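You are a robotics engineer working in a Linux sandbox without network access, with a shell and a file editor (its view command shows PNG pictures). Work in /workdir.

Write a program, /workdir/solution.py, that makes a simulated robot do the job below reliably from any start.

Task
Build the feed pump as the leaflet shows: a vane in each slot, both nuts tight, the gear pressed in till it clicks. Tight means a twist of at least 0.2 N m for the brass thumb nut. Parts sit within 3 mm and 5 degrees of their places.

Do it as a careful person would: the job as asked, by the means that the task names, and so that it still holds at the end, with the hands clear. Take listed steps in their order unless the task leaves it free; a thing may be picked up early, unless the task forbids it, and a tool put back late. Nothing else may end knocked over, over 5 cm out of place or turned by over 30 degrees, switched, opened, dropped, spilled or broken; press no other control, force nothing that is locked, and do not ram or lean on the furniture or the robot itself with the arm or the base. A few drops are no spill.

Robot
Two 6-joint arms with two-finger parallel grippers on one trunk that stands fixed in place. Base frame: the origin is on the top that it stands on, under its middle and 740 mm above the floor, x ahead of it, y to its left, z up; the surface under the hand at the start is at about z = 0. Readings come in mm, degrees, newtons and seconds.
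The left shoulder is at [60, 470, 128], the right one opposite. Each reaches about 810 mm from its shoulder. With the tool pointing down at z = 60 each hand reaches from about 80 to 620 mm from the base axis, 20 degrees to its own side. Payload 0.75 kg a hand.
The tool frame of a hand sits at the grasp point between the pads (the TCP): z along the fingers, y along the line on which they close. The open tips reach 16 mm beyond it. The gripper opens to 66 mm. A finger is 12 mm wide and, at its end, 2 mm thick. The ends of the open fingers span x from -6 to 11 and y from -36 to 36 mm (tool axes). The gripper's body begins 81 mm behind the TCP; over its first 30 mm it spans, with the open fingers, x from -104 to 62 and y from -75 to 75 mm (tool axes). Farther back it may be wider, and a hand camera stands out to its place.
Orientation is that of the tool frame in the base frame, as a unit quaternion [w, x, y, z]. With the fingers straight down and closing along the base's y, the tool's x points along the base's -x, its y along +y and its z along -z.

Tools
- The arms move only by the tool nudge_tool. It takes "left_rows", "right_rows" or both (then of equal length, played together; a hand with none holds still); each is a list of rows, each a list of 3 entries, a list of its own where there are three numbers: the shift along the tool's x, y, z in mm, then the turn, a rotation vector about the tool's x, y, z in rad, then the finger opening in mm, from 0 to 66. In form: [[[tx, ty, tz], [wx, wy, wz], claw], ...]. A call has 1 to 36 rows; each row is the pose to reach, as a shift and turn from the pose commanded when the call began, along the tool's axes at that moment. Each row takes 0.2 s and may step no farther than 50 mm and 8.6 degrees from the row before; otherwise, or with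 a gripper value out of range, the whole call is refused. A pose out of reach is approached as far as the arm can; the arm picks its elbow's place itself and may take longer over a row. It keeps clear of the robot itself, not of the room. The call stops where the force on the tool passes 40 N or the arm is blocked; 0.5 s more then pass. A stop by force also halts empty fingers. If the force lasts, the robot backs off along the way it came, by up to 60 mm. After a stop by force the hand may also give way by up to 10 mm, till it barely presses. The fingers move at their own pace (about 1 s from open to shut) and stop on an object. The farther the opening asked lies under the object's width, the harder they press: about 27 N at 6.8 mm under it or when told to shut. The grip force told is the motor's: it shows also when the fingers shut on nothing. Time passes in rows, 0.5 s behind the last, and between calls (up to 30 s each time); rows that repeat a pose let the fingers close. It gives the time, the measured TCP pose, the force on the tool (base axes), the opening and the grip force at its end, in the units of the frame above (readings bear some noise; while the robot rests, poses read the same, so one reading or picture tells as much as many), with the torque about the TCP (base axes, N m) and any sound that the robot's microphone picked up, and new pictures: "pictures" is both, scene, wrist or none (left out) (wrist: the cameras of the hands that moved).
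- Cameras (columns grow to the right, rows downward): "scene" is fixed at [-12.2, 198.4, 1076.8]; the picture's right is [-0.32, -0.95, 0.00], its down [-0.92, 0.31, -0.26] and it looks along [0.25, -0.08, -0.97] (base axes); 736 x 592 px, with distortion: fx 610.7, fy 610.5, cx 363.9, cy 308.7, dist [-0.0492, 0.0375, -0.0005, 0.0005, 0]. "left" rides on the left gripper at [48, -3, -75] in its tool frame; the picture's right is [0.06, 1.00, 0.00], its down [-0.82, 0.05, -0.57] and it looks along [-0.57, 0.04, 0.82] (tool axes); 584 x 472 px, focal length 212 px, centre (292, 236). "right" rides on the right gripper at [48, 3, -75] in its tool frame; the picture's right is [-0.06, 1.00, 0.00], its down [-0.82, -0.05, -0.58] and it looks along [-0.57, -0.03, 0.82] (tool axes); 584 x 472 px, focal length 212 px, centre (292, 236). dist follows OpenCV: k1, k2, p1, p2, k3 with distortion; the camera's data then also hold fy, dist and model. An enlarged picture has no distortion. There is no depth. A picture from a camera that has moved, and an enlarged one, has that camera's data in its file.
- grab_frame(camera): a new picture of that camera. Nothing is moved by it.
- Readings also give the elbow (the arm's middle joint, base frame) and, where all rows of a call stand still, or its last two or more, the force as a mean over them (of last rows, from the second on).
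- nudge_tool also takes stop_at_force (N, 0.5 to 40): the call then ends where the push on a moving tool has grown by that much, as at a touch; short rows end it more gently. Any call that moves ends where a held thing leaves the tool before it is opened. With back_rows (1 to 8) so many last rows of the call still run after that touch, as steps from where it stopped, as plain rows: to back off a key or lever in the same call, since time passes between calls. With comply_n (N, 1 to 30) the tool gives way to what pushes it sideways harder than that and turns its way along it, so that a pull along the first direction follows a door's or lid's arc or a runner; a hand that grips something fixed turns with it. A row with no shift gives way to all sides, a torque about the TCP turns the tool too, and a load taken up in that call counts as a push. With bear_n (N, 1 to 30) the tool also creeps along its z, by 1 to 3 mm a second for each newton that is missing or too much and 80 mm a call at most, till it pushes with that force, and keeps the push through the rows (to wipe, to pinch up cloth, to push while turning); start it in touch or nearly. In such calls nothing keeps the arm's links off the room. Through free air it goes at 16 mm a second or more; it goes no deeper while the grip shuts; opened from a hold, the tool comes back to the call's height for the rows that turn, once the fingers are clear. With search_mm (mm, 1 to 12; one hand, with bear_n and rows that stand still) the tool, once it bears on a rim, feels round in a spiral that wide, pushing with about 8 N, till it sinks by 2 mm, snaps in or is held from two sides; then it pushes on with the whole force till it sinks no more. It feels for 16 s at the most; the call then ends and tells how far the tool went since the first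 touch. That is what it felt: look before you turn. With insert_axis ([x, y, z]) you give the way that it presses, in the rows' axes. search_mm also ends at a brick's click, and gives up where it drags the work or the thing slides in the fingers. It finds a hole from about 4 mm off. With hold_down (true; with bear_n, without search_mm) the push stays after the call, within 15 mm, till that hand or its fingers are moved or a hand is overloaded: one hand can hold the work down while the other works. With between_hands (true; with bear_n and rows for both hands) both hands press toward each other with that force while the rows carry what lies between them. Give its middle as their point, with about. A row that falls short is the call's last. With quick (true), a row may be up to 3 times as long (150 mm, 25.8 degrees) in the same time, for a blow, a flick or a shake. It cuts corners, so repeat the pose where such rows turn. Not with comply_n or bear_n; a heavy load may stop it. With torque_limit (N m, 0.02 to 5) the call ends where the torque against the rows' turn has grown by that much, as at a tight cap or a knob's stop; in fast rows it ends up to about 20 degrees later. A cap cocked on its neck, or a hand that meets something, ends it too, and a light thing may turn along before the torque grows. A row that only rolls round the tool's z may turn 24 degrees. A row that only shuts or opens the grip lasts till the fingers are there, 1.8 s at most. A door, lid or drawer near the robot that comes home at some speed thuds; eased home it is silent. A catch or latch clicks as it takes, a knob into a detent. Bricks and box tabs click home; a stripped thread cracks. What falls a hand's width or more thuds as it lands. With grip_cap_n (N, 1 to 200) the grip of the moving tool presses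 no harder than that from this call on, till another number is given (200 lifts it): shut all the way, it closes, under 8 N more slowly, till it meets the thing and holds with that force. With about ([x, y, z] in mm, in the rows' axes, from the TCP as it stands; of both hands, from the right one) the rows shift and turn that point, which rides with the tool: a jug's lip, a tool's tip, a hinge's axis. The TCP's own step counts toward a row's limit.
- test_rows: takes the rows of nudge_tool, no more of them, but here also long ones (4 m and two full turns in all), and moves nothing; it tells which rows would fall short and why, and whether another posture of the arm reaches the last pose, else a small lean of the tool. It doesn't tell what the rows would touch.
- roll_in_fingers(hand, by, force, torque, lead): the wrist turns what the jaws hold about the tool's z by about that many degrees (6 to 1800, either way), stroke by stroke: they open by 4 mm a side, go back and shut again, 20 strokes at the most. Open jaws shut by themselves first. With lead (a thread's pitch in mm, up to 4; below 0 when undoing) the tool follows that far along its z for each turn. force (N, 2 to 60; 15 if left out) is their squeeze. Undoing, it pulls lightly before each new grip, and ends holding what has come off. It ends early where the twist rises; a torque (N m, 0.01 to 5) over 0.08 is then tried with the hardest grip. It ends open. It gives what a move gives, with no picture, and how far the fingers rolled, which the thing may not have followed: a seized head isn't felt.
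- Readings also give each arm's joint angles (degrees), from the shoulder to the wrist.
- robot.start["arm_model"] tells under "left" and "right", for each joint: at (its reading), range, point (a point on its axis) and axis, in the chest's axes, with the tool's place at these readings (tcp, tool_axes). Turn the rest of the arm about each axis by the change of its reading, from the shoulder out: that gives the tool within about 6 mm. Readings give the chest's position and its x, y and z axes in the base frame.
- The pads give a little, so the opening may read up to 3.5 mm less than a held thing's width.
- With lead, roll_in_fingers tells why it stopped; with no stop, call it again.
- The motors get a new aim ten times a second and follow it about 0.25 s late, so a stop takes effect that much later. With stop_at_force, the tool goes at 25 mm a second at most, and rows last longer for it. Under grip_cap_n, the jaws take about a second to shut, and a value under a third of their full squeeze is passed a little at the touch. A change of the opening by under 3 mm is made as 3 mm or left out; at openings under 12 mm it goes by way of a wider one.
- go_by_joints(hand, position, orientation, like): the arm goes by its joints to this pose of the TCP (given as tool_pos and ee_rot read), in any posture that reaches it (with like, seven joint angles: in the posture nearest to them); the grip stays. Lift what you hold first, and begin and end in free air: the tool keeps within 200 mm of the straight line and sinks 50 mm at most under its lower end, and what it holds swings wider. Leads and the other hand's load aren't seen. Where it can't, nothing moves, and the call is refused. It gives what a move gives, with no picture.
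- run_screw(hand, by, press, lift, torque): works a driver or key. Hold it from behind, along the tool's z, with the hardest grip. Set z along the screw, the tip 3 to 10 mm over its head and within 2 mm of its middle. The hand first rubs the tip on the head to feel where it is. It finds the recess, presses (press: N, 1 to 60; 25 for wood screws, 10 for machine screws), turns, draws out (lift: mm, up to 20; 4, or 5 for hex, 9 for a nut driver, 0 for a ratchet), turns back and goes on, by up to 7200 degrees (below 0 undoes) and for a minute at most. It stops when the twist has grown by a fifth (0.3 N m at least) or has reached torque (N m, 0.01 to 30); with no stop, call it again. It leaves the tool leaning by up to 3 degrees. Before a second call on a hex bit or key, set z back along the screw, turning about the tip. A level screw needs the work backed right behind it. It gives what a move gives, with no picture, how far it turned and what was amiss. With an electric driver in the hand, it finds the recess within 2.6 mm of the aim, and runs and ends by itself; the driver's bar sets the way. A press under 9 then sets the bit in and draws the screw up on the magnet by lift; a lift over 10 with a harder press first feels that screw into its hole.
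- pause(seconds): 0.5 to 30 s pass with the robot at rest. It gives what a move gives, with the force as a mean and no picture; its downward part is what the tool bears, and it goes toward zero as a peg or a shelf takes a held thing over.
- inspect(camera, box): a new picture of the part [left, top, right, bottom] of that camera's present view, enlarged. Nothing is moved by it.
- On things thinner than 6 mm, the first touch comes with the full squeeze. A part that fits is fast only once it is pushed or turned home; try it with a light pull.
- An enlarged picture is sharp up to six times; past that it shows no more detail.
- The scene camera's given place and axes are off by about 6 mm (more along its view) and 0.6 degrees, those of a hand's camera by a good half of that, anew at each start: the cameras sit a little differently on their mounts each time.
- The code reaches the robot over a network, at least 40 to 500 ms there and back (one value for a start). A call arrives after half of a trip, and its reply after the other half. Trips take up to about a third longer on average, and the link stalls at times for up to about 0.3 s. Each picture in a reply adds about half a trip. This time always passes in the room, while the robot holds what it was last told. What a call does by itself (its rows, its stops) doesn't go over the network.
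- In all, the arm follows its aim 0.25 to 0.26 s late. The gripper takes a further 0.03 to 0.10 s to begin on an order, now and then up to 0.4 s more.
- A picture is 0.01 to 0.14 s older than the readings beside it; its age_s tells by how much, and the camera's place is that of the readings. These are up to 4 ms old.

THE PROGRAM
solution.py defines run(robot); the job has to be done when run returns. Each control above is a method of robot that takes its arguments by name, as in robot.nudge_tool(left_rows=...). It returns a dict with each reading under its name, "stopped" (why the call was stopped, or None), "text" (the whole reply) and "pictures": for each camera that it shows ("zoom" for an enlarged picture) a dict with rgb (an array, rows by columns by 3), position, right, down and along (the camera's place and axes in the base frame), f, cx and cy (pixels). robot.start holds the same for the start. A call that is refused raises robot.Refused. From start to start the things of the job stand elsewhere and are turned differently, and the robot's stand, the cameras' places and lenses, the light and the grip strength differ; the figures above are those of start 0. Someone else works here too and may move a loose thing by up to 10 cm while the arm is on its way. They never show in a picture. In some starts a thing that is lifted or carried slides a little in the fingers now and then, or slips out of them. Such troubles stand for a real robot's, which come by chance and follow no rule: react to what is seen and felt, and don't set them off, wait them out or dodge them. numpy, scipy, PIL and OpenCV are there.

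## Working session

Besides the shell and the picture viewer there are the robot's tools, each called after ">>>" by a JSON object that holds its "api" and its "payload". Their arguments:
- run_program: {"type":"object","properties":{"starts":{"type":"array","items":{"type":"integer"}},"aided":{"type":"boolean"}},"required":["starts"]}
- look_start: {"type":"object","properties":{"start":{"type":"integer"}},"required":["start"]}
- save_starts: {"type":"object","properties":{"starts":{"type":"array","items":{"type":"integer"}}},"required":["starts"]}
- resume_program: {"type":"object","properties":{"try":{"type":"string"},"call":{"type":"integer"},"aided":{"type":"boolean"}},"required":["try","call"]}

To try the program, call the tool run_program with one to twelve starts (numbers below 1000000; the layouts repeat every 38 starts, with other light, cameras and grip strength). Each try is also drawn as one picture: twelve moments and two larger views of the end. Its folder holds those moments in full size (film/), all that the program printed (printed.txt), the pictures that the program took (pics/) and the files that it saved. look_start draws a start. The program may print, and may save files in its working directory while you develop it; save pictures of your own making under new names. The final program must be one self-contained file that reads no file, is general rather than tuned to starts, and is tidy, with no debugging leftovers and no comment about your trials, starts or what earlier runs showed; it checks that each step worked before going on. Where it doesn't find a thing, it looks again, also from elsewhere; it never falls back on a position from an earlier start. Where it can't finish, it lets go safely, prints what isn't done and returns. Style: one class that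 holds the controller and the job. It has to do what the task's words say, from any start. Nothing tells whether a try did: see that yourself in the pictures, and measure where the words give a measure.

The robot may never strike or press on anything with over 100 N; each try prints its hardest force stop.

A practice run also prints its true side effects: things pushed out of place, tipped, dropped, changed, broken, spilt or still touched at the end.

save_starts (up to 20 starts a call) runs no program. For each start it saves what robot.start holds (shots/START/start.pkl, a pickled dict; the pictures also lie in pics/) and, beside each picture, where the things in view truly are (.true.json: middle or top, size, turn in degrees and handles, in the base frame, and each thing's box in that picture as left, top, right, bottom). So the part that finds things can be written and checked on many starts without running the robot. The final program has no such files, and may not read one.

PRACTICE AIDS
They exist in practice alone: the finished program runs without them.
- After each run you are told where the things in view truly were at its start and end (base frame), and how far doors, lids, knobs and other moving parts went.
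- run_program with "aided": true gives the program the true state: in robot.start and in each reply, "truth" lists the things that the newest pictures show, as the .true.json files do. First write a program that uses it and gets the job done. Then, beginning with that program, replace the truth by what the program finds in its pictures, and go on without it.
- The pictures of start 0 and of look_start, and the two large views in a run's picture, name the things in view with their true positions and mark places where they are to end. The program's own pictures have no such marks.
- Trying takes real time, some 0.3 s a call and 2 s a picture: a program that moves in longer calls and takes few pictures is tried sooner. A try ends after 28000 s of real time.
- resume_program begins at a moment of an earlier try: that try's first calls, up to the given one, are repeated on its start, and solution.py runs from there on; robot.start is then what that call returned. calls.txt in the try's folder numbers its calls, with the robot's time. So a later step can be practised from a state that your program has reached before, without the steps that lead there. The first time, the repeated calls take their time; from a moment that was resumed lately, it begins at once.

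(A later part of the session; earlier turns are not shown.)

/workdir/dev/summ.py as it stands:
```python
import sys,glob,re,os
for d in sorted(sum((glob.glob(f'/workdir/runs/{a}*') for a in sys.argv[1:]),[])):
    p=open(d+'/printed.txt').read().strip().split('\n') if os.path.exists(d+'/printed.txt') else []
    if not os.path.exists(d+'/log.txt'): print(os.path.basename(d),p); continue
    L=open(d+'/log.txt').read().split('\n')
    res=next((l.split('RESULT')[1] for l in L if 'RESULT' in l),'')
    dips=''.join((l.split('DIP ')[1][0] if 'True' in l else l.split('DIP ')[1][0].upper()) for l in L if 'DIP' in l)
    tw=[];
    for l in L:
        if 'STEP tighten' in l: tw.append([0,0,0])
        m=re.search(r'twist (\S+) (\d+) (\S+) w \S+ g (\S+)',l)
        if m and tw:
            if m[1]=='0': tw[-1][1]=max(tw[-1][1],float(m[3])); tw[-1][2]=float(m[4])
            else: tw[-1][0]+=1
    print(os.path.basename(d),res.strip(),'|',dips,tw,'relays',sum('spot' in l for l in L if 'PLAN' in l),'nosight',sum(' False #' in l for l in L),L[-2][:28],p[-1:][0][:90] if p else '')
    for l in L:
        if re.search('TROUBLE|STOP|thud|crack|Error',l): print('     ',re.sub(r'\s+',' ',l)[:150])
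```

```bash
cd /workdir && cat dev/exp_full.py; cat dev/exp_res.py; sed -n 1,200p dev/dbg.py
```

```text
import sys; sys.path.insert(0,'/workdir/dev')
from dbg import *
def run(robot):
    b=Debug(robot)
    try: b.build()
    except Exception: log(traceback.format_exc()); raise
    b.say('END')
import sys; sys.path.insert(0,'/workdir/dev')
from dbg import *
import glob
LIMIT=1300
def find(robot):
    for f in sorted(glob.glob('/workdir/runs/04[3-9]_*/cp_*.pkl')+glob.glob('/workdir/runs/0[5-9]*/cp_*.pkl')):
        d=pickle.load(open(f,'rb'))[3]
        if abs(d['reply']['t']-robot.start['t'])<3 and all(np.abs(np.subtract(d['reply'][k],robot.start[k])).max()<1.5 for k in('left_tool_pos','right_tool_pos')): return f
def run(robot):
    f=find(robot); print(f)
    b=Debug.resumed(robot,f); b.limit=time.time()-T0+LIMIT
    for t in b.things: t.form.__dict__.setdefault('round',t.kind in('nut','gear'))
    for a in b.arms: a.in_step=False
    try: b.work(); print('built')
    except LookupError as e: print('gave up',e)
    except Exception: log(traceback.format_exc()); raise
    b.attempt(b.finish); b.say('END')
import sys,os,pickle,time,numpy as np,cv2,traceback
sys.path.insert(0,'/workdir')
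import pump
from pump import *
np.set_printoptions(suppress=True,linewidth=220,precision=2)
KIND={'feed pump block':'block','bronze wear plate':'plate','pump liner':'liner','pump cover':'cover','pump rotor':'rotor','pump vane':'vane','brass thumb nut':'nut','drive gear':'gear'}
LOG=[None]; NFIT=[0]; FITS=[]; T0=time.time()
def log(*a):
    if LOG[0] is None: LOG[0]=open('log.txt','w')
    print(*a,file=LOG[0]); LOG[0].flush()
def d6(v): return np.r_[v[:3],v[3:]/DEG]
def fname(kind,form): return kind+('' if form is SHAPES[kind] else '@' if form.askew else '~%d'%[f is form for f in FALLEN[kind]].index(True))
def allforms(): return [f for k in SHAPES for f in [SHAPES[k]]+FALLEN.get(k,[])]
_fit=pump.best_fit
def fit_hook(view,form,starts,spread,*a,**k):
    f=_fit(view,form,starts,spread,*a,**k); FITS.append((view,form,starts,f)); return f
pump.best_fit=fit_hook
def draw(view,fits,tag,form=None):
    im=view.rgb.copy(); c=cv2.morphologyEx(view.free,cv2.MORPH_GRADIENT,np.ones((2,2),np.uint8))>0; im[c]=(0,128,255)
    for f in fits:
        if f.seen:
            P=carry(f.pose,visible_edges(form or f.form,f.pose,view.camera[:3,3])[:,:3]); P=P[in_sight(view,P)]
            for p in project(view,P)[0]: cv2.circle(im,(int(p[0]*16),int(p[1]*16)),14,(0,255,0),-1,cv2.LINE_AA,4)
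    NFIT[0]+=1; cv2.imwrite(f'f{NFIT[0]:03d}_{tag}.jpg',im[...,::-1],[1,85]); return f'#{NFIT[0]}'
def flush_fits(tag):
    if not FITS: return ''
    view,form,start,f=max(FITS,key=lambda x:x[3].score*x[3].seen**.5); sc='/'.join(f'{x[3].score:.2f}' for x in FITS); FITS.clear()
    return f'{draw(view,[f],tag,form)} score {sc} seen {f.seen:.2f}'
class Link:
    def __init__(s,robot): s._r=robot; s.n=0; s.start=robot.start; s.Refused=robot.Refused; s.truth=robot.start.get('truth')
    def __getattr__(s,k):
        f=getattr(s._r,k)
        def g(**kw):
            s.n+=1; r=f(**kw)
            if r.get('truth'): s.truth=r['truth']
            if r.get('stopped'): log('   STOP',s.n,k,r['stopped'])
            for l in r.get('text','').split('\n'):
                if 'heard' in l: log('   HEARD',s.n,k,l)
            return r
        return g
class Debug(PumpBuilder):
    def __init__(s,robot):
        super().__init__(Link(robot))
    def say(s,*a): log(f'[{s.robot.n} t{s.reply["t"]:.0f} r{time.time()-T0:.0f}]',*a)
    def calibrate_camera(s,arm):
        ok=super().calibrate_camera(arm); s.say('mount',arm.hand,ok,d6(difference(CAMERA_MOUNTS[arm.hand],arm.mount))); return ok
    def absorb(s,arm,thing,fit):
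        s.inn=d6(difference(s.place_of(thing),fit.pose)); return super().absorb(arm,thing,fit)
    def twist(s,arm,opening,angle):
        r=super().twist(arm,opening,angle)
        if angle>=0: s.say('   twist',opening,round(angle/DEG),r,'w',s.width(arm),'g',s.reply[arm.hand+'_grasp_force'])
        return r
    def dip(s,arm,entry):
        r=super().dip(arm,entry); T=s.tool(arm); d=carry(T,arm.grip[:3,3])-carry(entry,arm.grip[:3,3]); u=np.array([T[0,0],T[1,0]]); u/=np.linalg.norm(u)
        s.say('DIP',arm.held.kind,bool(r),np.array([d[:2]@u,d[0]*u[1]-d[1]*u[0],d[2]]),'r',round(s.bearing(arm,T[:3,3])[1]),arm.hand[0],'out',round(float(np.cos(s.bearing(arm,T[:3,3])[0]-heading(T))),2)); return r
    def measure(s,arm,thing,*a,**k):
        FITS.clear(); s.inn=None; ok=super().measure(arm,thing,*a,**k); x=s.state[thing.slot]
        s.say('sight',arm.hand[0],fname(thing.kind,thing.form),bool(ok),flush_fits(thing.kind),'inn',s.inn,'at',np.r_[x[:3],x[3]/DEG].round(1)); return ok
    def sight_held(s,arm,*a,**k):
        FITS.clear(); g=arm.grip; fs=[]; fit0=pump.fit_shape
        def hook(view,form,start,*a,**k):
            f=fit0(view,form,start,*a,**k); fs.append((view,f)); return f
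        pump.fit_shape=hook
        try: ok=super().sight_held(arm,*a,**k)
        finally: pump.fit_shape=fit0
        view,f=min(fs,key=lambda x:np.abs(x[1].pose-s.tool(arm)@arm.grip).max())
        s.say('held',arm.held.kind,arm.grip is not g,draw(view,[f],'held',arm.held.form),'score','/'.join(f'{x[1].score:.2f}' for x in fs[:6]),f'PITCH {f.score:.2f}' if len(fs)>6 else '','ref' if a else '','change',d6(difference(g,arm.grip)),'w',s.width(arm)); return ok
    def settle(s,arm,target,point=TIP,*a,**k):
        n=s.robot.n; e0=d6(s.miss(arm,target,point)[0]); ok=super().settle(arm,target,point,*a,**k)
        s.say('settle',ok,s.robot.n-n,e0[:3],'->',d6(s.miss(arm,target,point)[0])); return ok
    def find_parts(s,arm,view,forms,known):
        r=super().find_parts(arm,view,forms,known); FITS.clear()
        if forms: s.say('finds',arm.hand[0],draw(view,r,'scan'),[f'{fname(f.kind,f.form)} {f.score:.2f}' for f in r])
        return r
    def identify(s,arm,find,*a):
        FITS.clear(); seen=s.tool(arm)@arm.mount@find.local; spread=s.unknown_spread(arm); r=super().identify(arm,find,*a); fs=[x[3] for x in FITS]; b=max(fs,key=likelihood)
        if s.robot.truth is not None: s.keep('id',FITS[0][0],seen=seen,spread=spread,kind=find.kind,form=[f is find.form for f in allforms()].index(True),fallen_too=a[0],result=r and fname(r.kind,r.form))
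        s.say('  ident',find.kind,'->',r and fname(r.kind,r.form),draw(FITS[0][0],[b],'id'),[f'{fname(f.kind,f.form)} {f.score:.2f}/{f.weakest:.2f}'+(f' c{f.core:.2f}' if f.form.size>50 else '') for f in sorted(fs,key=likelihood)[::-1][:3]],f'seen {b.seen:.2f}',b.pose[:3,3].round()); FITS.clear(); return r
    def keep(s,tag,v,**k):
        pickle.dump(dict(png=cv2.imencode('.png',v.rgb)[1],f=v.f,centre=v.centre,camera=v.camera,free=np.packbits(v.free),truth=s.robot.truth,**k),open(f'{tag}_{s.robot.n:04d}.pkl','wb'))
    def scan_askew(s,arm,thing,*xy):
        t0=time.time(); FITS.clear(); n=s.robot.n; super().scan_askew(arm,thing,*xy); fs=sorted([x[3] for x in FITS if hasattr(x[3],'kind')],key=likelihood)[::-1]
        s.keep('askew',FITS[-1][0],kind=thing.kind,last=np.r_[xy,0],solids=[(t.kind,[f is t.form for f in allforms()+[t.form]].index(True),s.place_of(t)) for t in s.standing() if t is not thing])
        s.say('ASKEW',thing.kind,thing.found,draw(FITS[-1][0],fs[:2],'askew'),[f'{fname(f.kind,f.form)} {f.score:.2f}/{f.weakest:.2f}/{f.seen:.2f} {f.pose[:3,3].round()} {np.arccos(f.pose[2,2])/DEG:.0f}' for f in fs[:3]],f'{time.time()-t0:.0f}s'); FITS.clear()
    def enter(s,arm,fit):
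        n=len(s.missing()); s.inn=None; r=super().enter(arm,fit); s.say('  enter',fit.kind,r,'new' if len(s.missing())<n else 'old',s.inn); return r
    def chart(s):
        super().chart(); im=np.full(MAP.shape,255,np.uint8); im[s.room.clutter<0]=150; im[s.room.tall<0]=(200,80,80)
        for t in s.standing(): im[gap_to(t.form,s.place_of(t),MAP+(0,0,s.place_of(t)[2,3]+t.form.top-2))<1]=(0,0,200)
        cv2.imwrite('map.png',np.rot90(im[::-1],1)[:, :][::1])
    def plan(s,things,seats):
        t0=time.time(); p,t=super().plan(things,seats); k=p.pick
        s.say('PLAN',fname(t.kind,t.form),k.arm.hand,f'cost {p.cost:.1f} pick {k.cost:.1f} lean {k.lean/DEG:.0f} open {k.opening:.0f}','from',s.place_of(t)[:3,3].round(),'direct' if p.spot is None else ('spot',p.spot[:3,3].round(),p.spot[2,2].round(2)),f'{time.time()-t0:.1f}s'); return p,t
    def play(s,arm,aims,**k):
        rec=dict(n=s.robot.n,hand=arm.hand,q0=arm.joints.copy(),aim0=arm.aim.copy(),aims=np.array(aims),held=arm.held and arm.held.kind,goal=getattr(s,'goal',None),free=getattr(s,'free',None),drift=arm.drift.copy(),t0=s.reply['t']); s.goal=None
        try: return super().play(arm,aims,**k)
        finally:
            rec.update(q1=arm.joints.copy(),f=s.reply[arm.hand+'_ft_force'],tq=s.reply[arm.hand+'_wrist_torque'],stop=s.reply['stopped'],t1=s.reply['t'],pos=s.reply[arm.hand+'_tool_pos'])
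            with open('plays.pkl','ab') as f: pickle.dump(rec,f)
    def drive(s,arm,stations,*a,**k):
        s.goal=np.array(stations[-1]); s.free=k.get('free',True); return super().drive(arm,stations,*a,**k)
    def lower(s,arm,target,force,within,swing=None):
        n=s.robot.n; g=s.lag(arm,target); r=super().lower(arm,target,force,within,swing)
        s.say('   lower',bool(r),s.robot.n-n,f'{g:.1f} ->',d6(s.miss(arm,target,TIP)[0])[:3].round(1),s.reply[arm.hand+'_ft_force'],'swing' if swing is not None else ''); return r
    def set_fingers(s,arm,opening,**k):
        r=super().set_fingers(arm,opening,**k)
        if opening==0: s.say('closed',s.width(arm))
        return r
    def is_seated(s,arm,thing,*a):
        r=super().is_seated(arm,thing,*a); s.say('seated',thing.kind,r); return r
    def attempt(s,step,*d):
        if step.__name__=='ready': s.count=getattr(s,'count',0)+1; s.checkpoint(f'{s.count:02d}')
        elif step.__name__!='travel': s.say('STEP',step.__name__,*[x for x in d if isinstance(x,str)])
        if time.time()-T0>getattr(s,'limit',3000) and step.__name__=='ready': raise LookupError('the practice time is over')
        def wrapped_step(*d):
            try: return step(*d)
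            except Exception as e: s.say('TROUBLE',repr(e)); raise
        return super().attempt(wrapped_step,*d)
    def survey(s):
        super().survey(); n=layout_of(s); s.say('RESULT layout',n,s.compare(n),'red',[np.percentile(a.table_redness[1:],[0,50,100]) for a in s.arms])
    def checkpoint(s,name):
        d={k:v for k,v in s.__dict__.items() if k!='robot'}; d['reply']={k:v for k,v in s.reply.items() if k!='pictures'}
        idx=[[f is t.form for f in allforms()+[t.form]].index(True) for t in s.things]
        pickle.dump((s.robot.n,NFIT[0],idx,d),open(f'cp_{name}.pkl','wb')); s.say('CHECKPOINT',name)
    def restore(s,path):
        s.robot.n,NFIT[0],idx,d=pickle.load(open(path,'rb')); s.__dict__.update(d)
        for t,i in zip(s.things,idx): t.form=(allforms()+[t.form])[i]
        for a in s.arms: a.__dict__.setdefault('table_redness',[.11])
    @classmethod
    def resumed(c,robot,path):
        s=c.__new__(c); s.robot=Link(robot); s.restore(path); return s
    def get(s,kind,i=0): return [t for t in s.things if t.kind==kind][i]
    def snap(s,arm,tag,points=None):
        v=s.photograph(arm,points); cv2.imwrite(f's_{tag}.jpg',v.rgb[...,::-1],[1,90])
    def true_things(s,*kinds):
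        s.robot.grab_frame(camera='scene')
        for t in s.robot.truth or []:
            if KIND.get(t['name']) in kinds: s.say('   TRUE',KIND[t['name']],t['centre'],t['yaw'],'tilt',t['tilt'],t['foot_top_z'])
    def compare(s,layout):
        import json,glob
        truth={}
        for f in glob.glob(f'/workdir/shots/{layout}/pics/*.true.json'):
            for t in json.load(open(f))['things']:
                if t['name'] in KIND: truth[t['name'],tuple(t['centre'])]=t
        out=[]; errs=[]
        for t in truth.values():
            c=[(np.linalg.norm(s.state[x.slot[:2]]-t['centre'][:2]),i) for i,x in enumerate(s.things) if x.kind==KIND[t['name']] and x.found]
            d,i=min(c) if c else (999,0)
            if d>25: out.append(f"MISS {KIND[t['name']]} {t['centre']} {d:.0f}"); continue
            x=s.things[i]; errs.append(d); dy=wrapped(s.state[x.slot[3]]-t['yaw']*DEG,x.form.period) if x.form.period else 0
            if (abs(dy)>8*DEG and t['tilt']<10) or (x.form is not SHAPES[x.kind])!=(t['tilt']>10): out.append(f"POSE {x.kind} {t['centre']} {dy/DEG:.0f} tilt {t['tilt']}")
        return f'err {np.mean(errs):.1f} {np.max(errs):.1f} '+'; '.join(out)
def layout_of(b):
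    import json,glob
    best=[]
    for n in range(38):
        tr=[t for f in glob.glob(f'/workdir/shots/{n}/pics/*.true.json') for t in json.load(open(f))['things'] if t['name'] in KIND]
        best.append((sum(min([np.linalg.norm(b.state[x.slot[:2]]-t['centre'][:2]) for t in tr if KIND[t['name']]==x.kind]+[80]) for x in b.standing()),n))
    return min(best)[1]
```

```bash
cd /workdir && cp dev/exp_full.py solution.py
```

```text
(no output)
```

>>> {"api": "run_program", "payload": {"starts": [264,256,265,266,267,268,269,270,271,272,273,274]}}

```text
start 264: the program ran to its end; ended at 1418 s after 811 calls; force stops 0; side effects: none; picture: runs/058_start264/film.png
truly, at the start (base frame, mm): feed pump block middle [81.0, 139.0, 41.0], turned 93.0 degrees; bronze wear plate middle [323.0, 367.0, 15.0], turned -129.0 degrees; pump liner middle [310.0, 100.0, 10.0], turned -67.0 degrees; pump rotor middle [486.0, -195.0, 20.0], turned -21.0 degrees; pump vane middle [233.0, 75.0, 10.0], turned -161.0 degrees; pump vane middle [366.0, 262.0, 10.0], turned 157.0 degrees; pump vane middle [210.0, 123.0, 10.0], turned 134.0 degrees; pump vane middle [297.0, -143.0, 10.0], turned -121.0 degrees; pump cover middle [122.0, 335.0, 5.0], turned -6.0 degrees; brass thumb nut middle [202.0, -69.0, 8.0], turned 56.0 degrees; brass thumb nut middle [217.0, 215.0, 8.0], turned 148.0 degrees; drive gear middle [141.0, 9.0, 21.0], turned -68.0 degrees; shaft rack middle [370.0, -50.0, 13.0], turned -90.0 degrees; vane rack middle [290.0, -50.0, 6.0], turned -90.0 degrees; plate rest middle [323.0, 367.0, 6.0], turned -129.0 degrees; leaflet middle [609.0, 168.0, 133.0], turned -107.0 degrees
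truly, at the end (base frame, mm): feed pump block middle [81.0, 139.0, 41.0], turned 93.0 degrees; bronze wear plate middle [81.0, 138.0, 35.0], turned 93.0 degrees; pump liner middle [82.0, 138.0, 47.0], turned -88.0 degrees; pump rotor middle [82.0, 135.0, 37.0], turned 2.0 degrees; pump vane middle [96.0, 135.0, 47.0], turned -177.0 degrees; pump vane middle [83.0, 120.0, 47.0], turned 93.0 degrees; pump vane middle [81.0, 150.0, 47.0], turned 92.0 degrees; pump vane middle [66.0, 135.0, 47.0], turned 2.0 degrees; pump cover middle [82.0, 138.0, 62.0], turned 92.0 degrees; brass thumb nut middle [80.0, 176.0, 74.0], turned 35.0 degrees; brass thumb nut middle [83.0, 102.0, 74.0], turned 90.0 degrees; drive gear middle [82.0, 135.0, 64.0], turned -75.0 degrees; sooty nozzle middle [275.0, -650.0, 121.0], turned -90.0 degrees; scrap tray middle [275.0, -465.0, 13.0], turned -90.0 degrees; plate rest middle [323.0, 367.0, 6.0], turned -129.0 degrees; leaflet middle [569.0, -650.0, 133.0], turned -90.0 degrees
Setback: the fingers did not get hold of the cover
Setback: the fingers did not get hold of the cover
Setback: the fingers did not get hold of the cover
Setback: the fingers did not get hold of the cover
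Setback: the fingers did not get hold of the cover
The pump is built.

start 256: the program ran to its end; ended at 1340 s after 773 calls; force stops 0; side effects: none; picture: runs/058_start256/film.png
truly, at the start (base frame, mm): feed pump block middle [352.0, 85.0, 41.0], turned 176.0 degrees; bronze wear plate middle [374.0, 332.0, 15.0], turned -77.0 degrees; pump liner middle [151.0, 187.0, 10.0], turned -153.0 degrees; pump rotor middle [219.0, -107.0, 20.0], turned -55.0 degrees; pump vane middle [449.0, -13.0, 10.0], turned 13.0 degrees; pump vane middle [40.0, -68.0, 10.0], turned 128.0 degrees; pump vane middle [306.0, 20.0, 10.0], turned -118.0 degrees; pump vane middle [229.0, -13.0, 10.0], turned 111.0 degrees; pump cover middle [252.0, 422.0, 5.0], turned 134.0 degrees; brass thumb nut middle [90.0, 1.0, 8.0], turned 16.0 degrees; brass thumb nut middle [448.0, -58.0, 8.0], turned 142.0 degrees; drive gear middle [155.0, 101.0, 21.0], turned -103.0 degrees; shaft rack middle [370.0, -100.0, 13.0], turned -90.0 degrees; vane rack middle [290.0, -100.0, 6.0], turned -90.0 degrees; plate rest middle [374.0, 332.0, 6.0], turned -77.0 degrees; leaflet middle [611.0, 12.0, 133.0], turned -95.0 degrees
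truly, at the end (base frame, mm): feed pump block middle [353.0, 86.0, 41.0], turned 175.0 degrees; bronze wear plate middle [353.0, 86.0, 35.0], turned 175.0 degrees; pump liner middle [352.0, 86.0, 47.0], turned -4.0 degrees; pump vane middle [341.0, 87.0, 47.0], turned 174.0 degrees; pump vane middle [354.0, 71.0, 47.0], turned -95.0 degrees; pump cover middle [352.0, 85.0, 62.0], turned 175.0 degrees; brass thumb nut middle [316.0, 89.0, 74.0], turned -105.0 degrees; brass thumb nut middle [390.0, 83.0, 74.0], turned 144.0 degrees; drive gear middle [356.0, 85.0, 64.0], turned -79.0 degrees; scrap tray middle [275.0, -515.0, 13.0], turned -90.0 degrees; sooty nozzle middle [275.0, -700.0, 121.0], turned -90.0 degrees; plate rest middle [374.0, 332.0, 6.0], turned -77.0 degrees; leaflet middle [569.0, -700.0, 133.0], turned -90.0 degrees; vane rack middle [290.0, -100.0, 6.0], turned -90.0 degrees
The pump is built.

start 265: the program ran to its end; ended at 1365 s after 730 calls; force stops 0; side effects: none; picture: runs/058_start265/film.png
truly, at the start (base frame, mm): feed pump block middle [286.0, 94.0, 41.0], turned -87.0 degrees; bronze wear plate middle [389.0, 160.0, 15.0], turned -112.0 degrees; pump liner middle [320.0, 370.0, 10.0], turned -103.0 degrees; pump rotor middle [158.0, -12.0, 20.0], turned -9.0 degrees; pump vane middle [157.0, -249.0, 10.0], turned 8.0 degrees; pump vane middle [419.0, 50.0, 10.0], turned 108.0 degrees; pump vane middle [232.0, -109.0, 10.0], turned -56.0 degrees; pump vane middle [187.0, -174.0, 10.0], turned -167.0 degrees; pump cover middle [191.0, 326.0, 5.0], turned 126.0 degrees; brass thumb nut middle [367.0, -19.0, 8.0], turned 106.0 degrees; brass thumb nut middle [153.0, 158.0, 8.0], turned 73.0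 degrees; drive gear middle [446.0, -238.0, 21.0], turned -66.0 degrees; shaft rack middle [370.0, -150.0, 13.0], turned -90.0 degrees; vane rack middle [290.0, -150.0, 6.0], turned -90.0 degrees; plate rest middle [389.0, 160.0, 6.0], turned -112.0 degrees; leaflet middle [594.0, 25.0, 133.0], turned -94.0 degrees
truly, at the end (base frame, mm): feed pump block middle [288.0, 94.0, 41.0], turned -88.0 degrees; bronze wear plate middle [287.0, 94.0, 35.0], turned -88.0 degrees; pump liner middle [287.0, 94.0, 47.0], turned -89.0 degrees; pump rotor middle [288.0, 97.0, 37.0], turned 1.0 degrees; pump vane middle [288.0, 81.0, 47.0], turned -91.0 degrees; pump vane middle [287.0, 111.0, 47.0], turned 92.0 degrees; pump vane middle [273.0, 97.0, 47.0], turned -178.0 degrees; pump cover middle [288.0, 93.0, 62.0], turned -89.0 degrees; brass thumb nut middle [289.0, 57.0, 74.0], turned 87.0 degrees; brass thumb nut middle [286.0, 131.0, 74.0], turned 52.0 degrees; drive gear middle [288.0, 97.0, 64.0], turned -36.0 degrees; scrap tray middle [275.0, -565.0, 13.0], turned -90.0 degrees; vane rack middle [290.0, -150.0, 6.0], turned -90.0 degrees; shaft rack middle [370.0, -150.0, 13.0], turned -90.0 degrees
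The pump is built.

start 266: the program ran to its end; ended at 1031 s after 618 calls; force stops 0; side effects: none; picture: runs/058_start266/film.png
truly, at the start (base frame, mm): feed pump block middle [340.0, 167.0, 41.0], turned -131.0 degrees; bronze wear plate middle [391.0, 395.0, 15.0], turned -77.0 degrees; pump liner middle [203.0, 336.0, 10.0], turned -86.0 degrees; pump rotor middle [440.0, -156.0, 20.0], turned 142.0 degrees; pump vane middle [216.0, -57.0, 10.0], turned -131.0 degrees; pump vane middle [224.0, 147.0, 10.0], turned 92.0 degrees; pump vane middle [88.0, 6.0, 10.0], turned -150.0 degrees; pump vane middle [230.0, 193.0, 10.0], turned 45.0 degrees; pump cover middle [135.0, 141.0, 5.0], turned 168.0 degrees; brass thumb nut middle [169.0, -8.0, 8.0], turned -122.0 degrees; brass thumb nut middle [441.0, 9.0, 8.0], turned -14.0 degrees; drive gear middle [199.0, -130.0, 21.0], turned 156.0 degrees; shaft rack middle [370.0, -50.0, 13.0], turned -90.0 degrees; vane rack middle [290.0, -50.0, 6.0], turned -90.0 degrees; leaflet middle [580.0, 159.0, 133.0], turned -88.0 degrees; plate rest middle [391.0, 395.0, 6.0], turned -77.0 degrees
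truly, at the end (base frame, mm): feed pump block middle [340.0, 167.0, 41.0], turned -131.0 degrees; bronze wear plate middle [340.0, 168.0, 35.0], turned -131.0 degrees; pump liner middle [339.0, 168.0, 47.0], turned -131.0 degrees; pump rotor middle [342.0, 170.0, 37.0], turned -130.0 degrees; pump cover middle [340.0, 167.0, 62.0], turned -131.0 degrees; brass thumb nut middle [364.0, 195.0, 74.0], turned -95.0 degrees; brass thumb nut middle [316.0, 139.0, 74.0], turned -75.0 degrees; drive gear middle [342.0, 170.0, 64.0], turned 145.0 degrees; sooty nozzle middle [275.0, -650.0, 121.0], turned -90.0 degrees; scrap tray middle [275.0, -465.0, 13.0], turned -90.0 degrees; plate rest middle [391.0, 395.0, 6.0], turned -77.0 degrees; leaflet middle [569.0, -650.0, 133.0], turned -90.0 degrees; new nozzle middle [275.0, -800.0, 27.0], turned -90.0 degrees
The pump is built.

start 267: the program ran to its end; ended at 1266 s after 762 calls; force stops 0; side effects: none; picture: runs/058_start267/film.png
truly, at the start (base frame, mm): feed pump block middle [300.0, 100.0, 41.0], turned -90.0 degrees; bronze wear plate middle [393.0, 257.0, 15.0], turned -91.0 degrees; pump liner middle [248.0, 299.0, 10.0], turned -87.0 degrees; pump rotor middle [437.0, 132.0, 20.0], turned 56.0 degrees; pump vane middle [434.0, -129.0, 10.0], turned -114.0 degrees; pump vane middle [163.0, -78.0, 10.0], turned -10.0 degrees; pump vane middle [215.0, 9.0, 10.0], turned 50.0 degrees; pump vane middle [48.0, 54.0, 10.0], turned -28.0 degrees; pump cover middle [139.0, 159.0, 5.0], turned 141.0 degrees; brass thumb nut middle [408.0, 3.0, 8.0], turned -41.0 degrees; brass thumb nut middle [233.0, -48.0, 8.0], turned -77.0 degrees; drive gear middle [381.0, 64.0, 21.0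], turned -170.0 degrees; shaft rack middle [370.0, -100.0, 13.0], turned -90.0 degrees; vane rack middle [290.0, -100.0, 6.0], turned -90.0 degrees; plate rest middle [393.0, 257.0, 6.0], turned -91.0 degrees; leaflet middle [597.0, 129.0, 133.0], turned -86.0 degrees
truly, at the end (base frame, mm): feed pump block middle [300.0, 100.0, 41.0], turned -91.0 degrees; bronze wear plate middle [300.0, 100.0, 35.0], turned -91.0 degrees; pump liner middle [300.0, 100.0, 47.0], turned -91.0 degrees; pump rotor middle [300.0, 103.0, 37.0], turned 92.0 degrees; pump vane middle [300.0, 119.0, 47.0], turned 91.0 degrees; pump vane middle [300.0, 87.0, 47.0], turned 91.0 degrees; pump cover middle [300.0, 100.0, 62.0], turned -91.0 degrees; brass thumb nut middle [299.0, 63.0, 74.0], turned -62.0 degrees; brass thumb nut middle [300.0, 137.0, 74.0], turned -67.0 degrees; drive gear middle [300.0, 103.0, 64.0], turned -171.0 degrees; scrap tray middle [275.0, -515.0, 13.0], turned -90.0 degrees; sooty nozzle middle [275.0, -700.0, 121.0], turned -90.0 degrees; leaflet middle [569.0, -700.0, 133.0], turned -90.0 degrees
Setback: the fingers did not get hold of the vane
The pump is built.

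start 268: the program ran to its end; ended at 1317 s after 754 calls; force stops 0; side effects: none; picture: runs/058_start268/film.png
truly, at the start (base frame, mm): feed pump block middle [254.0, 116.0, 41.0], turned -92.0 degrees; bronze wear plate middle [351.0, 233.0, 15.0], turned -86.0 degrees; pump liner middle [282.0, -58.0, 10.0], turned -81.0 degrees; pump rotor middle [192.0, -15.0, 20.0], turned -53.0 degrees; pump vane middle [75.0, -221.0, 10.0], turned -29.0 degrees; pump vane middle [138.0, -181.0, 10.0], turned -154.0 degrees; pump vane middle [127.0, -90.0, 10.0], turned -173.0 degrees; pump vane middle [279.0, -221.0, 3.0], turned 77.0 degrees; pump cover middle [125.0, 189.0, 5.0], turned -83.0 degrees; brass thumb nut middle [196.0, -98.0, 8.0], turned 173.0 degrees; brass thumb nut middle [384.0, -167.0, 8.0], turned -16.0 degrees; drive gear middle [256.0, -369.0, 21.0], turned 164.0 degrees; plate rest middle [351.0, 233.0, 6.0], turned -86.0 degrees; shaft rack middle [320.0, -200.0, 13.0], turned -90.0 degrees; leaflet middle [544.0, 76.0, 133.0], turned -98.0 degrees; vane rack middle [254.0, -204.0, 6.0], turned -93.0 degrees
truly, at the end (base frame, mm): feed pump block middle [254.0, 116.0, 41.0], turned -92.0 degrees; bronze wear plate middle [254.0, 116.0, 35.0], turned -93.0 degrees; pump liner middle [254.0, 116.0, 47.0], turned -92.0 degrees; pump cover middle [255.0, 115.0, 62.0], turned -93.0 degrees; brass thumb nut middle [256.0, 153.0, 74.0], turned 170.0 degrees; brass thumb nut middle [252.0, 79.0, 74.0], turned 55.0 degrees; drive gear middle [254.0, 118.0, 64.0], turned 10.0 degrees; scrap tray middle [225.0, -615.0, 13.0], turned -90.0 degrees; shaft rack middle [321.0, -199.0, 13.0], turned -90.0 degrees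; vane rack middle [253.0, -204.0, 6.0], turned -94.0 degrees
Setback: the fingers did not get hold of the vane
The pump is built.

start 269: the program ran to its end; ended at 1383 s after 803 calls; force stops 0; side effects: none; picture: runs/058_start269/film.png
truly, at the start (base frame, mm): feed pump block middle [250.0, 150.0, 41.0], turned -90.0 degrees; bronze wear plate middle [289.0, 357.0, 15.0], turned -81.0 degrees; pump liner middle [356.0, 125.0, 10.0], turned 28.0 degrees; pump rotor middle [164.0, 111.0, 20.0], turned -139.0 degrees; pump vane middle [137.0, 50.0, 10.0], turned 5.0 degrees; pump vane middle [110.0, 22.0, 10.0], turned 79.0 degrees; pump vane middle [347.0, 306.0, 10.0], turned 31.0 degrees; pump vane middle [102.0, -124.0, 10.0], turned 134.0 degrees; pump cover middle [163.0, 351.0, 5.0], turned 118.0 degrees; brass thumb nut middle [165.0, 240.0, 8.0], turned -41.0 degrees; brass thumb nut middle [417.0, -98.0, 8.0], turned 34.0 degrees; drive gear middle [70.0, 86.0, 21.0], turned 17.0 degrees; shaft rack middle [320.0, -50.0, 13.0], turned -90.0 degrees; vane rack middle [240.0, -50.0, 6.0], turned -90.0 degrees; plate rest middle [289.0, 357.0, 6.0], turned -81.0 degrees; leaflet middle [560.0, 204.0, 133.0], turned -85.0 degrees
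truly, at the end (base frame, mm): feed pump block middle [250.0, 151.0, 41.0], turned -91.0 degrees; bronze wear plate middle [250.0, 151.0, 35.0], turned -91.0 degrees; pump liner middle [250.0, 150.0, 47.0], turned -91.0 degrees; pump rotor middle [250.0, 153.0, 37.0], turned -91.0 degrees; pump vane middle [250.0, 137.0, 47.0], turned -91.0 degrees; pump cover middle [250.0, 150.0, 62.0], turned -91.0 degrees; brass thumb nut middle [250.0, 188.0, 74.0], turned -112.0 degrees; brass thumb nut middle [249.0, 114.0, 74.0], turned -26.0 degrees; drive gear middle [250.0, 153.0, 64.0], turned 47.0 degrees; sooty nozzle middle [225.0, -650.0, 121.0], turned -90.0 degrees; scrap tray middle [225.0, -465.0, 13.0], turned -90.0 degrees; leaflet middle [519.0, -650.0, 133.0], turned -90.0 degrees; plate rest middle [289.0, 357.0, 6.0], turned -81.0 degrees
Setback: the cover has shifted in the fingers
The pump is built.

start 270: the program ran to its end; ended at 1286 s after 674 calls; force stops 0; side effects: none; picture: runs/058_start270/film.png
truly, at the start (base frame, mm): feed pump block middle [321.0, 263.0, 41.0], turned 170.0 degrees; bronze wear plate middle [380.0, 401.0, 15.0], turned -62.0 degrees; pump liner middle [261.0, 395.0, 10.0], turned 172.0 degrees; pump rotor middle [425.0, 123.0, 20.0], turned -117.0 degrees; pump vane middle [329.0, -98.0, 10.0], turned -70.0 degrees; pump vane middle [226.0, -85.0, 10.0], turned 164.0 degrees; pump vane middle [461.0, -1.0, 10.0], turned -92.0 degrees; pump vane middle [102.0, 224.0, 10.0], turned 34.0 degrees; pump cover middle [203.0, 133.0, 5.0], turned -31.0 degrees; brass thumb nut middle [303.0, 165.0, 8.0], turned -13.0 degrees; brass thumb nut middle [343.0, 115.0, 8.0], turned 43.0 degrees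; drive gear middle [402.0, -152.0, 21.0], turned -22.0 degrees; scrap tray middle [275.0, -415.0, 13.0], turned -90.0 degrees; leaflet middle [569.0, -600.0, 133.0], turned -90.0 degrees; plate rest middle [380.0, 401.0, 6.0], turned -62.0 degrees; leaflet middle [615.0, 198.0, 133.0], turned -96.0 degrees
truly, at the end (base frame, mm): feed pump block middle [320.0, 264.0, 41.0], turned 170.0 degrees; bronze wear plate middle [320.0, 264.0, 35.0], turned 170.0 degrees; pump liner middle [320.0, 264.0, 47.0], turned 170.0 degrees; pump rotor middle [324.0, 263.0, 37.0], turned -100.0 degrees; pump vane middle [326.0, 277.0, 47.0], turned -100.0 degrees; pump cover middle [321.0, 263.0, 62.0], turned 170.0 degrees; brass thumb nut middle [357.0, 257.0, 74.0], turned -14.0 degrees; brass thumb nut middle [284.0, 270.0, 74.0], turned -18.0 degrees; drive gear middle [324.0, 263.0, 64.0], turned 23.0 degrees; sooty nozzle middle [275.0, -600.0, 121.0], turned -90.0 degrees; scrap tray middle [275.0, -415.0, 13.0], turned -90.0 degrees; plate rest middle [380.0, 401.0, 6.0], turned -62.0 degrees; leaflet middle [569.0, -600.0, 133.0], turned -90.0 degrees; new nozzle middle [275.0, -750.0, 27.0], turned -90.0 degrees
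The pump is built.

start 271: the program ran to its end; ended at 1360 s after 797 calls; force stops 0; side effects: none; picture: runs/058_start271/film.png
truly, at the start (base frame, mm): feed pump block middle [300.0, 171.0, 41.0], turned -92.0 degrees; bronze wear plate middle [411.0, 383.0, 15.0], turned -110.0 degrees; pump liner middle [121.0, 266.0, 10.0], turned 131.0 degrees; pump rotor middle [407.0, 179.0, 20.0], turned -34.0 degrees; pump vane middle [339.0, -192.0, 10.0], turned -140.0 degrees; pump vane middle [299.0, -105.0, 3.0], turned 80.0 degrees; pump vane middle [446.0, 127.0, 10.0], turned 58.0 degrees; pump vane middle [231.0, 99.0, 10.0], turned -102.0 degrees; pump cover middle [84.0, 155.0, 5.0], turned -164.0 degrees; brass thumb nut middle [79.0, 37.0, 8.0], turned 142.0 degrees; brass thumb nut middle [197.0, 45.0, 8.0], turned -130.0 degrees; drive gear middle [187.0, 147.0, 21.0], turned 77.0 degrees; scrap tray middle [275.0, -465.0, 13.0], turned -90.0 degrees; leaflet middle [569.0, -650.0, 133.0], turned -90.0 degrees; plate rest middle [411.0, 383.0, 6.0], turned -110.0 degrees; leaflet middle [605.0, 91.0, 133.0], turned -92.0 degrees
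truly, at the end (base frame, mm): feed pump block middle [301.0, 171.0, 41.0], turned -93.0 degrees; bronze wear plate middle [301.0, 171.0, 35.0], turned -93.0 degrees; pump liner middle [301.0, 171.0, 47.0], turned 87.0 degrees; pump rotor middle [301.0, 174.0, 37.0], turned -3.0 degrees; pump vane middle [302.0, 189.0, 47.0], turned 88.0 degrees; pump cover middle [301.0, 170.0, 62.0], turned -93.0 degrees; brass thumb nut middle [303.0, 208.0, 74.0], turned 7.0 degrees; brass thumb nut middle [298.0, 134.0, 74.0], turned -147.0 degrees; drive gear middle [301.0, 174.0, 64.0], turned -68.0 degrees; sooty nozzle middle [275.0, -650.0, 121.0], turned -90.0 degrees; scrap tray middle [275.0, -465.0, 13.0], turned -90.0 degrees; plate rest middle [411.0, 383.0, 6.0], turned -110.0 degrees; leaflet middle [569.0, -650.0, 133.0], turned -90.0 degrees; new nozzle middle [275.0, -800.0, 27.0], turned -90.0 degrees
Setback: the fingers did not get hold of the vane
Setback: the vane slipped out
Setback: the gear slipped out
The pump is built.

start 272: the program ran to its end; ended at 1420 s after 830 calls; force stops 0; side effects: none; picture: runs/058_start272/film.png
truly, at the start (base frame, mm): feed pump block middle [295.0, 111.0, 41.0], turned 180.0 degrees; bronze wear plate middle [454.0, 214.0, 15.0], turned -99.0 degrees; pump liner middle [79.0, 106.0, 10.0], turned 78.0 degrees; pump rotor middle [268.0, -325.0, 20.0], turned 71.0 degrees; pump vane middle [420.0, 52.0, 10.0], turned -75.0 degrees; pump vane middle [285.0, 23.0, 10.0], turned 19.0 degrees; pump vane middle [47.0, -131.0, 10.0], turned -98.0 degrees; pump vane middle [161.0, -81.0, 10.0], turned 98.0 degrees; pump cover middle [244.0, 243.0, 5.0], turned -93.0 degrees; brass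 thumb nut middle [326.0, -2.0, 8.0], turned -144.0 degrees; brass thumb nut middle [119.0, -60.0, 8.0], turned 123.0 degrees; drive gear middle [469.0, 104.0, 21.0], turned 169.0 degrees; shaft rack middle [370.0, -150.0, 13.0], turned -90.0 degrees; vane rack middle [290.0, -150.0, 6.0], turned -90.0 degrees; plate rest middle [454.0, 214.0, 6.0], turned -99.0 degrees; leaflet middle [624.0, 36.0, 133.0], turned -91.0 degrees
truly, at the end (base frame, mm): feed pump block middle [296.0, 111.0, 41.0], turned 179.0 degrees; bronze wear plate middle [296.0, 111.0, 35.0], turned 179.0 degrees; pump liner middle [295.0, 110.0, 47.0], turned -1.0 degrees; pump vane middle [299.0, 126.0, 47.0], turned -91.0 degrees; pump vane middle [298.0, 94.0, 47.0], turned -92.0 degrees; pump cover middle [295.0, 110.0, 62.0], turned 179.0 degrees; brass thumb nut middle [259.0, 111.0, 74.0], turned -172.0 degrees; brass thumb nut middle [333.0, 110.0, 74.0], turned 156.0 degrees; drive gear middle [298.0, 110.0, 64.0], turned -161.0 degrees; scrap tray middle [275.0, -565.0, 13.0], turned -90.0 degrees; vane rack middle [296.0, -151.0, 6.0], turned -94.0 degrees; shaft rack middle [370.0, -150.0, 13.0], turned -90.0 degrees
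Setback: the rotor slipped out
The pump is built.

start 273: the program ran to its end; ended at 1138 s after 602 calls; force stops 0; side effects: none; picture: runs/058_start273/film.png
truly, at the start (base frame, mm): feed pump block middle [190.0, 48.0, 41.0], turned 177.0 degrees; bronze wear plate middle [372.0, 298.0, 15.0], turned -117.0 degrees; pump liner middle [260.0, 158.0, 10.0], turned 1.0 degrees; pump rotor middle [159.0, -123.0, 20.0], turned 41.0 degrees; pump vane middle [422.0, -134.0, 10.0], turned 67.0 degrees; pump vane middle [432.0, 22.0, 10.0], turned -62.0 degrees; pump vane middle [114.0, -199.0, 10.0], turned -37.0 degrees; pump vane middle [315.0, -26.0, 10.0], turned -92.0 degrees; pump cover middle [247.0, 336.0, 5.0], turned 43.0 degrees; brass thumb nut middle [118.0, 173.0, 8.0], turned 58.0 degrees; brass thumb nut middle [433.0, -259.0, 8.0], turned -14.0 degrees; drive gear middle [227.0, -139.0, 21.0], turned 71.0 degrees; shaft rack middle [370.0, -150.0, 13.0], turned -90.0 degrees; vane rack middle [290.0, -150.0, 6.0], turned -90.0 degrees; plate rest middle [372.0, 298.0, 6.0], turned -117.0 degrees; leaflet middle [589.0, 42.0, 133.0], turned -95.0 degrees
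truly, at the end (base frame, mm): feed pump block middle [189.0, 48.0, 41.0], turned 176.0 degrees; bronze wear plate middle [189.0, 48.0, 35.0], turned 176.0 degrees; pump liner middle [189.0, 48.0, 47.0], turned -4.0 degrees; pump vane middle [207.0, 47.0, 47.0], turned -5.0 degrees; pump vane middle [191.0, 33.0, 47.0], turned -96.0 degrees; pump cover middle [189.0, 48.0, 62.0], turned 176.0 degrees; brass thumb nut middle [226.0, 46.0, 74.0], turned 32.0 degrees; brass thumb nut middle [152.0, 50.0, 74.0], turned -47.0 degrees; drive gear middle [192.0, 47.0, 64.0], turned 38.0 degrees; scrap tray middle [275.0, -565.0, 13.0], turned -90.0 degrees; vane rack middle [290.0, -150.0, 6.0], turned -90.0 degrees; shaft rack middle [370.0, -150.0, 13.0], turned -90.0 degrees; plate rest middle [372.0, 298.0, 6.0], turned -117.0 degrees
The pump is built.

start 274: the program ran to its end; ended at 872 s after 424 calls; force stops 0; side effects: none; picture: runs/058_start274/film.png
truly, at the start (base frame, mm): feed pump block middle [317.0, -42.0, 41.0], turned -91.0 degrees; bronze wear plate middle [425.0, 56.0, 15.0], turned -89.0 degrees; pump liner middle [282.0, 161.0, 10.0], turned 118.0 degrees; pump rotor middle [176.0, 17.0, 20.0], turned 180.0 degrees; pump vane middle [244.0, -42.0, 10.0], turned 143.0 degrees; pump vane middle [141.0, -320.0, 10.0], turned 147.0 degrees; pump vane middle [191.0, -58.0, 10.0], turned -146.0 degrees; pump vane middle [220.0, -193.0, 10.0], turned 18.0 degrees; pump cover middle [122.0, 214.0, 5.0], turned -154.0 degrees; brass thumb nut middle [119.0, 74.0, 8.0], turned -148.0 degrees; brass thumb nut middle [383.0, -152.0, 8.0], turned -89.0 degrees; drive gear middle [320.0, -380.0, 21.0], turned 23.0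 degrees; plate rest middle [425.0, 56.0, 6.0], turned -89.0 degrees; shaft rack middle [370.0, -250.0, 13.0], turned -90.0 degrees; vane rack middle [290.0, -250.0, 6.0], turned -90.0 degrees; leaflet middle [614.0, -121.0, 133.0], turned -97.0 degrees
truly, at the end (base frame, mm): feed pump block middle [317.0, -42.0, 41.0], turned -91.0 degrees; bronze wear plate middle [317.0, -42.0, 35.0], turned -91.0 degrees; pump liner middle [318.0, -42.0, 47.0], turned -91.0 degrees; pump rotor middle [317.0, -39.0, 37.0], turned 179.0 degrees; pump vane middle [244.0, -42.0, 10.0], turned 143.0 degrees; pump vane middle [141.0, -320.0, 10.0], turned 147.0 degrees; pump vane middle [191.0, -58.0, 10.0], turned -146.0 degrees; pump vane middle [220.0, -193.0, 10.0], turned 18.0 degrees; pump cover middle [122.0, 214.0, 5.0], turned -154.0 degrees; brass thumb nut middle [119.0, 74.0, 8.0], turned -148.0 degrees; brass thumb nut middle [383.0, -152.0, 8.0], turned -89.0 degrees; drive gear middle [320.0, -380.0, 21.0], turned 23.0 degrees; vane rack middle [290.0, -250.0, 6.0], turned -90.0 degrees; shaft rack middle [370.0, -250.0, 13.0], turned -90.0 degrees; scrap tray middle [275.0, -665.0, 13.0], turned -90.0 degrees
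Giving up, as the vane is nowhere to be seen. Not done: fit a vane, fit a vane, fit a vane, fit a vane, fit a cover, fit a nut, fit a nut, fit a gear
```

```bash
cd /workdir && python dev/summ.py 058; grep -E "vane|RESULT|TROUBLE" runs/058_start274/log.txt | cut -c1-260 | head -70
```

```text
058_start256 layout 28 err 5.9 9.3  red [array([0.09, 0.1 , 0.1 ]), array([0.14, 0.14, 0.16])] | plrvvvvcnng [[33, 0.28, 28.9], [35, 0.31, 28.8]] relays 3 nosight 3 [773 t1340 r1564] END The pump is built.
058_start264 layout 36 err 1.7 9.2  red [array([0.09, 0.1 , 0.11]), array([0.06, 0.07, 0.08])] | plrvvvvcnng [[29, 0.37, 28.0], [33, 0.26, 28.0]] relays 7 nosight 4 [811 t1418 r1505] END The pump is built.
      [356 t614 r517] TROUBLE RuntimeError('the fingers did not get hold of the cover')
      [378 t642 r536] TROUBLE RuntimeError('the fingers did not get hold of the cover')
      [390 t661 r550] TROUBLE RuntimeError('the fingers did not get hold of the cover')
      [412 t692 r571] TROUBLE RuntimeError('the fingers did not get hold of the cover')
      [434 t718 r589] TROUBLE RuntimeError('the fingers did not get hold of the cover')
058_start265 layout 37 err 10.2 13.1  red [array([0.08, 0.09, 0.1 ]), array([0.06, 0.09, 0.12])] | plrvvvvcnng [[36, 0.28, 32.0], [33, 0.32, 32.2]] relays 2 nosight 4 [730 t1365 r1539] END The pump is built.
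058_start266 layout 0 err 3.5 5.7  red [array([0.06, 0.07, 0.07]), array([0.1 , 0.1 , 0.11])] | plrvvvVvcnng [[29, 0.32, 33.1], [29, 0.38, 33.0]] relays 1 nosight 4 [618 t1031 r1119] END The pump is built.
058_start267 layout 1 err 13.7 14.7  red [array([0.08, 0.09, 0.09]), array([0.05, 0.06, 0.06])] | plrvvvvcnng [[33, 0.25, 23.8], [35, 0.27, 24.3]] relays 3 nosight 4 [762 t1266 r1433] END The pump is built.
      [306 t486 r448] TROUBLE RuntimeError('the fingers did not get hold of the vane')
058_start268 layout 2 err 1.5 4.1  red [array([0.11, 0.12, 0.13]), array([0.07, 0.07, 0.08])] | plrvvvvcnng [[30, 0.31, 33.1], [30, 0.32, 33.2]] relays 5 nosight 6 [754 t1317 r1419] END The pump is built.
      [339 t584 r541] TROUBLE RuntimeError('the fingers did not get hold of the vane')
058_start269 layout 3 err 5.9 10.3  red [array([0.05, 0.05, 0.06]), array([0.06, 0.06, 0.06])] | plrvvvvcnng [[36, 0.26, 27.1], [35, 0.26, 26.8]] relays 2 nosight 3 [803 t1383 r1564] END The pump is built.
      [365 t592 r517] TROUBLE RuntimeError('the cover has shifted in the fingers')
058_start270 layout 4 err 8.8 12.2  red [array([0.06, 0.06, 0.07]), array([0.07, 0.08, 0.08])] | plrvvvvcnng [[33, 0.32, 24.5], [31, 0.31, 24.8]] relays 3 nosight 5 [674 t1286 r1278] END The pump is built.
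058_start271 layout 5 err 9.2 13.1  red [array([0.1 , 0.1 , 0.11]), array([0.11, 0.12, 0.12])] | plrvvvvcnng [[29, 0.34, 32.8], [33, 0.35, 33.2]] relays 6 nosight 4 [797 t1360 r1455] END The pump is built.
      [317 t511 r494] TROUBLE RuntimeError('the fingers did not get hold of the vane')
       STOP 362 nudge_tool stopped in row 7 (right hand): the held thing left the tool; the commanded pose is now the measured one
       HEARD 362 nudge_tool heard: thud
      [362 t600 r564] TROUBLE RuntimeError('the vane slipped out')
       STOP 717 nudge_tool stopped in row 5 (left hand): the held thing left the tool; the commanded pose is now the measured one
      [717 t1229 r1337] TROUBLE RuntimeError('the gear slipped out')
058_start272 layout 6 err 3.6 5.4  red [array([0.08, 0.08, 0.09]), array([0.09, 0.09, 0.11])] | plrvvvvcnng [[32, 0.31, 32.5], [34, 0.3, 32.5]] relays 5 nosight 3 [830 t1420 r1575] END The pump is built.
       STOP 169 nudge_tool stopped in row 13 (right hand): the held thing left the tool; the commanded pose is now the measured one
       HEARD 169 nudge_tool heard: thud
      [169 t280 r276] TROUBLE RuntimeError('the rotor slipped out')
058_start273 layout 7 err 2.0 3.7  red [array([0.07, 0.08, 0.08]), array([0.05, 0.06, 0.07])] | plrvvvvcnng [[29, 0.39, 33.2], [31, 0.32, 33.0]] relays 0 nosight 3 [602 t1138 r1165] END The pump is built.
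058_start274 layout 8 err 3.0 3.9 MISS vane [141.0, -320.0, 10.0] 153 red [array([0.07, 0.08, 0.09]), array([-0.04, -0.03, -0.02])] | plr [] relays 0 nosight 0 [424 t872 r622] END Giving up, as the vane is nowhere to be seen. Not done: fit a vane, fit a vane, fit a vane
      [423 t868 r621] TROUBLE LookupError('the vane is nowhere to be seen')
[15 t26 r42] finds l #13 ['nut 0.74', 'vane~0 0.63', 'gear 0.47', 'nut 0.43']
[17 t26 r46]   ident vane -> None #15 ['vane~0 0.00/0.40', 'vane~0 0.00/0.32', 'vane~0 0.00/0.21'] seen 1.00 [420.  50. -21.]
[37 t58 r89] finds l #37 ['vane 0.89', 'vane 0.83']
[38 t58 r92]   ident vane -> vane #38 ['vane 0.80/0.75', 'vane~1 0.42/0.43', 'vane~1 0.35/0.24'] seen 1.00 [190. -61.   0.]
[38 t58 r92]   enter vane True new [ 0.    0.    0.33  0.23 -0.76 -0.  ]
[39 t58 r94]   ident vane -> vane #39 ['vane 0.85/0.83', 'vane~0 0.49/0.32', 'vane~0 0.31/0.39'] seen 1.00 [242. -45.   3.]
[39 t58 r94]   enter vane True new [ 0.    0.    2.85  0.56 -1.01  0.  ]
[86 t148 r165] finds l #70 ['vane 0.91']
[87 t148 r166]   ident vane -> vane #71 ['vane 0.76/0.72', 'vane~1 0.63/0.34', 'vane 0.45/0.47'] seen 1.00 [ 220. -184.    8.]
[87 t148 r166]   enter vane True new [ 0.    0.    7.8  -2.81  0.51  0.02]
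[148 t267 r251] RESULT layout 8 err 3.0 3.9 MISS vane [141.0, -320.0, 10.0] 153 red [array([0.07, 0.08, 0.09]), array([-0.04, -0.03, -0.02])]
[259 t464 r395] STEP fit_part vane
[322 t644 r491] finds l #190 ['vane~1 0.81', 'vane 0.81', 'vane 0.71']
[323 t644 r492]   ident vane -> vane #191 ['vane 0.77/0.74', 'vane~1 0.62/0.36', 'vane 0.47/0.39'] seen 1.00 [ 220. -183.    7.]
[323 t644 r492]   enter vane True new [ 0.    0.    7.46 -2.72  0.73  0.03]
[324 t644 r493]   ident vane -> vane #192 ['vane 0.85/0.83', 'vane~0 0.37/0.33', 'vane~1 0.36/0.22'] seen 1.00 [245. -40.  -1.]
[324 t644 r493]   enter vane True new [ 0.    0.   -0.8   0.72 -0.65  0.  ]
[325 t644 r494]   ident vane -> vane #193 ['vane 0.78/0.76', 'vane 0.47/0.29', 'vane~1 0.34/0.27'] seen 1.00 [192. -57.  -4.]
[325 t644 r494]   enter vane True new [ 0.    0.   -4.17  0.83 -0.26  0.  ]
[376 t768 r562] finds r #220 ['vane 0.93', 'vane 0.83', 'vane 0.89', 'vane~0 0.74', 'vane~1 0.53']
[377 t768 r563]   ident vane -> vane #221 ['vane 0.92/0.90', 'vane~0 0.37/0.44', 'vane~0 0.31/0.40'] seen 1.00 [244. -42.   6.]
[377 t768 r563]   enter vane True new [ 0.    0.    5.61  0.51  0.11 -0.  ]
[378 t768 r563]   ident vane -> vane #222 ['vane 0.72/0.63', 'vane 0.51/0.19', 'vane~0 0.32/0.14'] seen 1.00 [191. -56.  -3.]
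[378 t768 r563]   enter vane True new [ 0.    0.   -3.44 -1.05  0.8   0.  ]
[379 t768 r564]   ident vane -> None #223 ['vane 0.86/0.81', 'vane~0 0.65/0.52', 'vane~1 0.43/0.42'] seen 0.79 [ 220. -192.    2.]
[380 t768 r565]   ident vane -> None #224 ['vane 0.87/0.81', 'vane~0 0.66/0.50', 'vane~1 0.46/0.43'] seen 0.78 [ 220. -192.    1.]
[381 t768 r566]   ident vane -> vane #225 ['vane 0.91/0.90', 'vane~0 0.38/0.45', 'vane~0 0.30/0.39'] seen 1.00 [244. -42.   5.]
[381 t768 r566]   enter vane True old [-0.74 -1.27  5.09  0.53  0.13  0.22]
[423 t868 r621] TROUBLE LookupError('the vane is nowhere to be seen')
```

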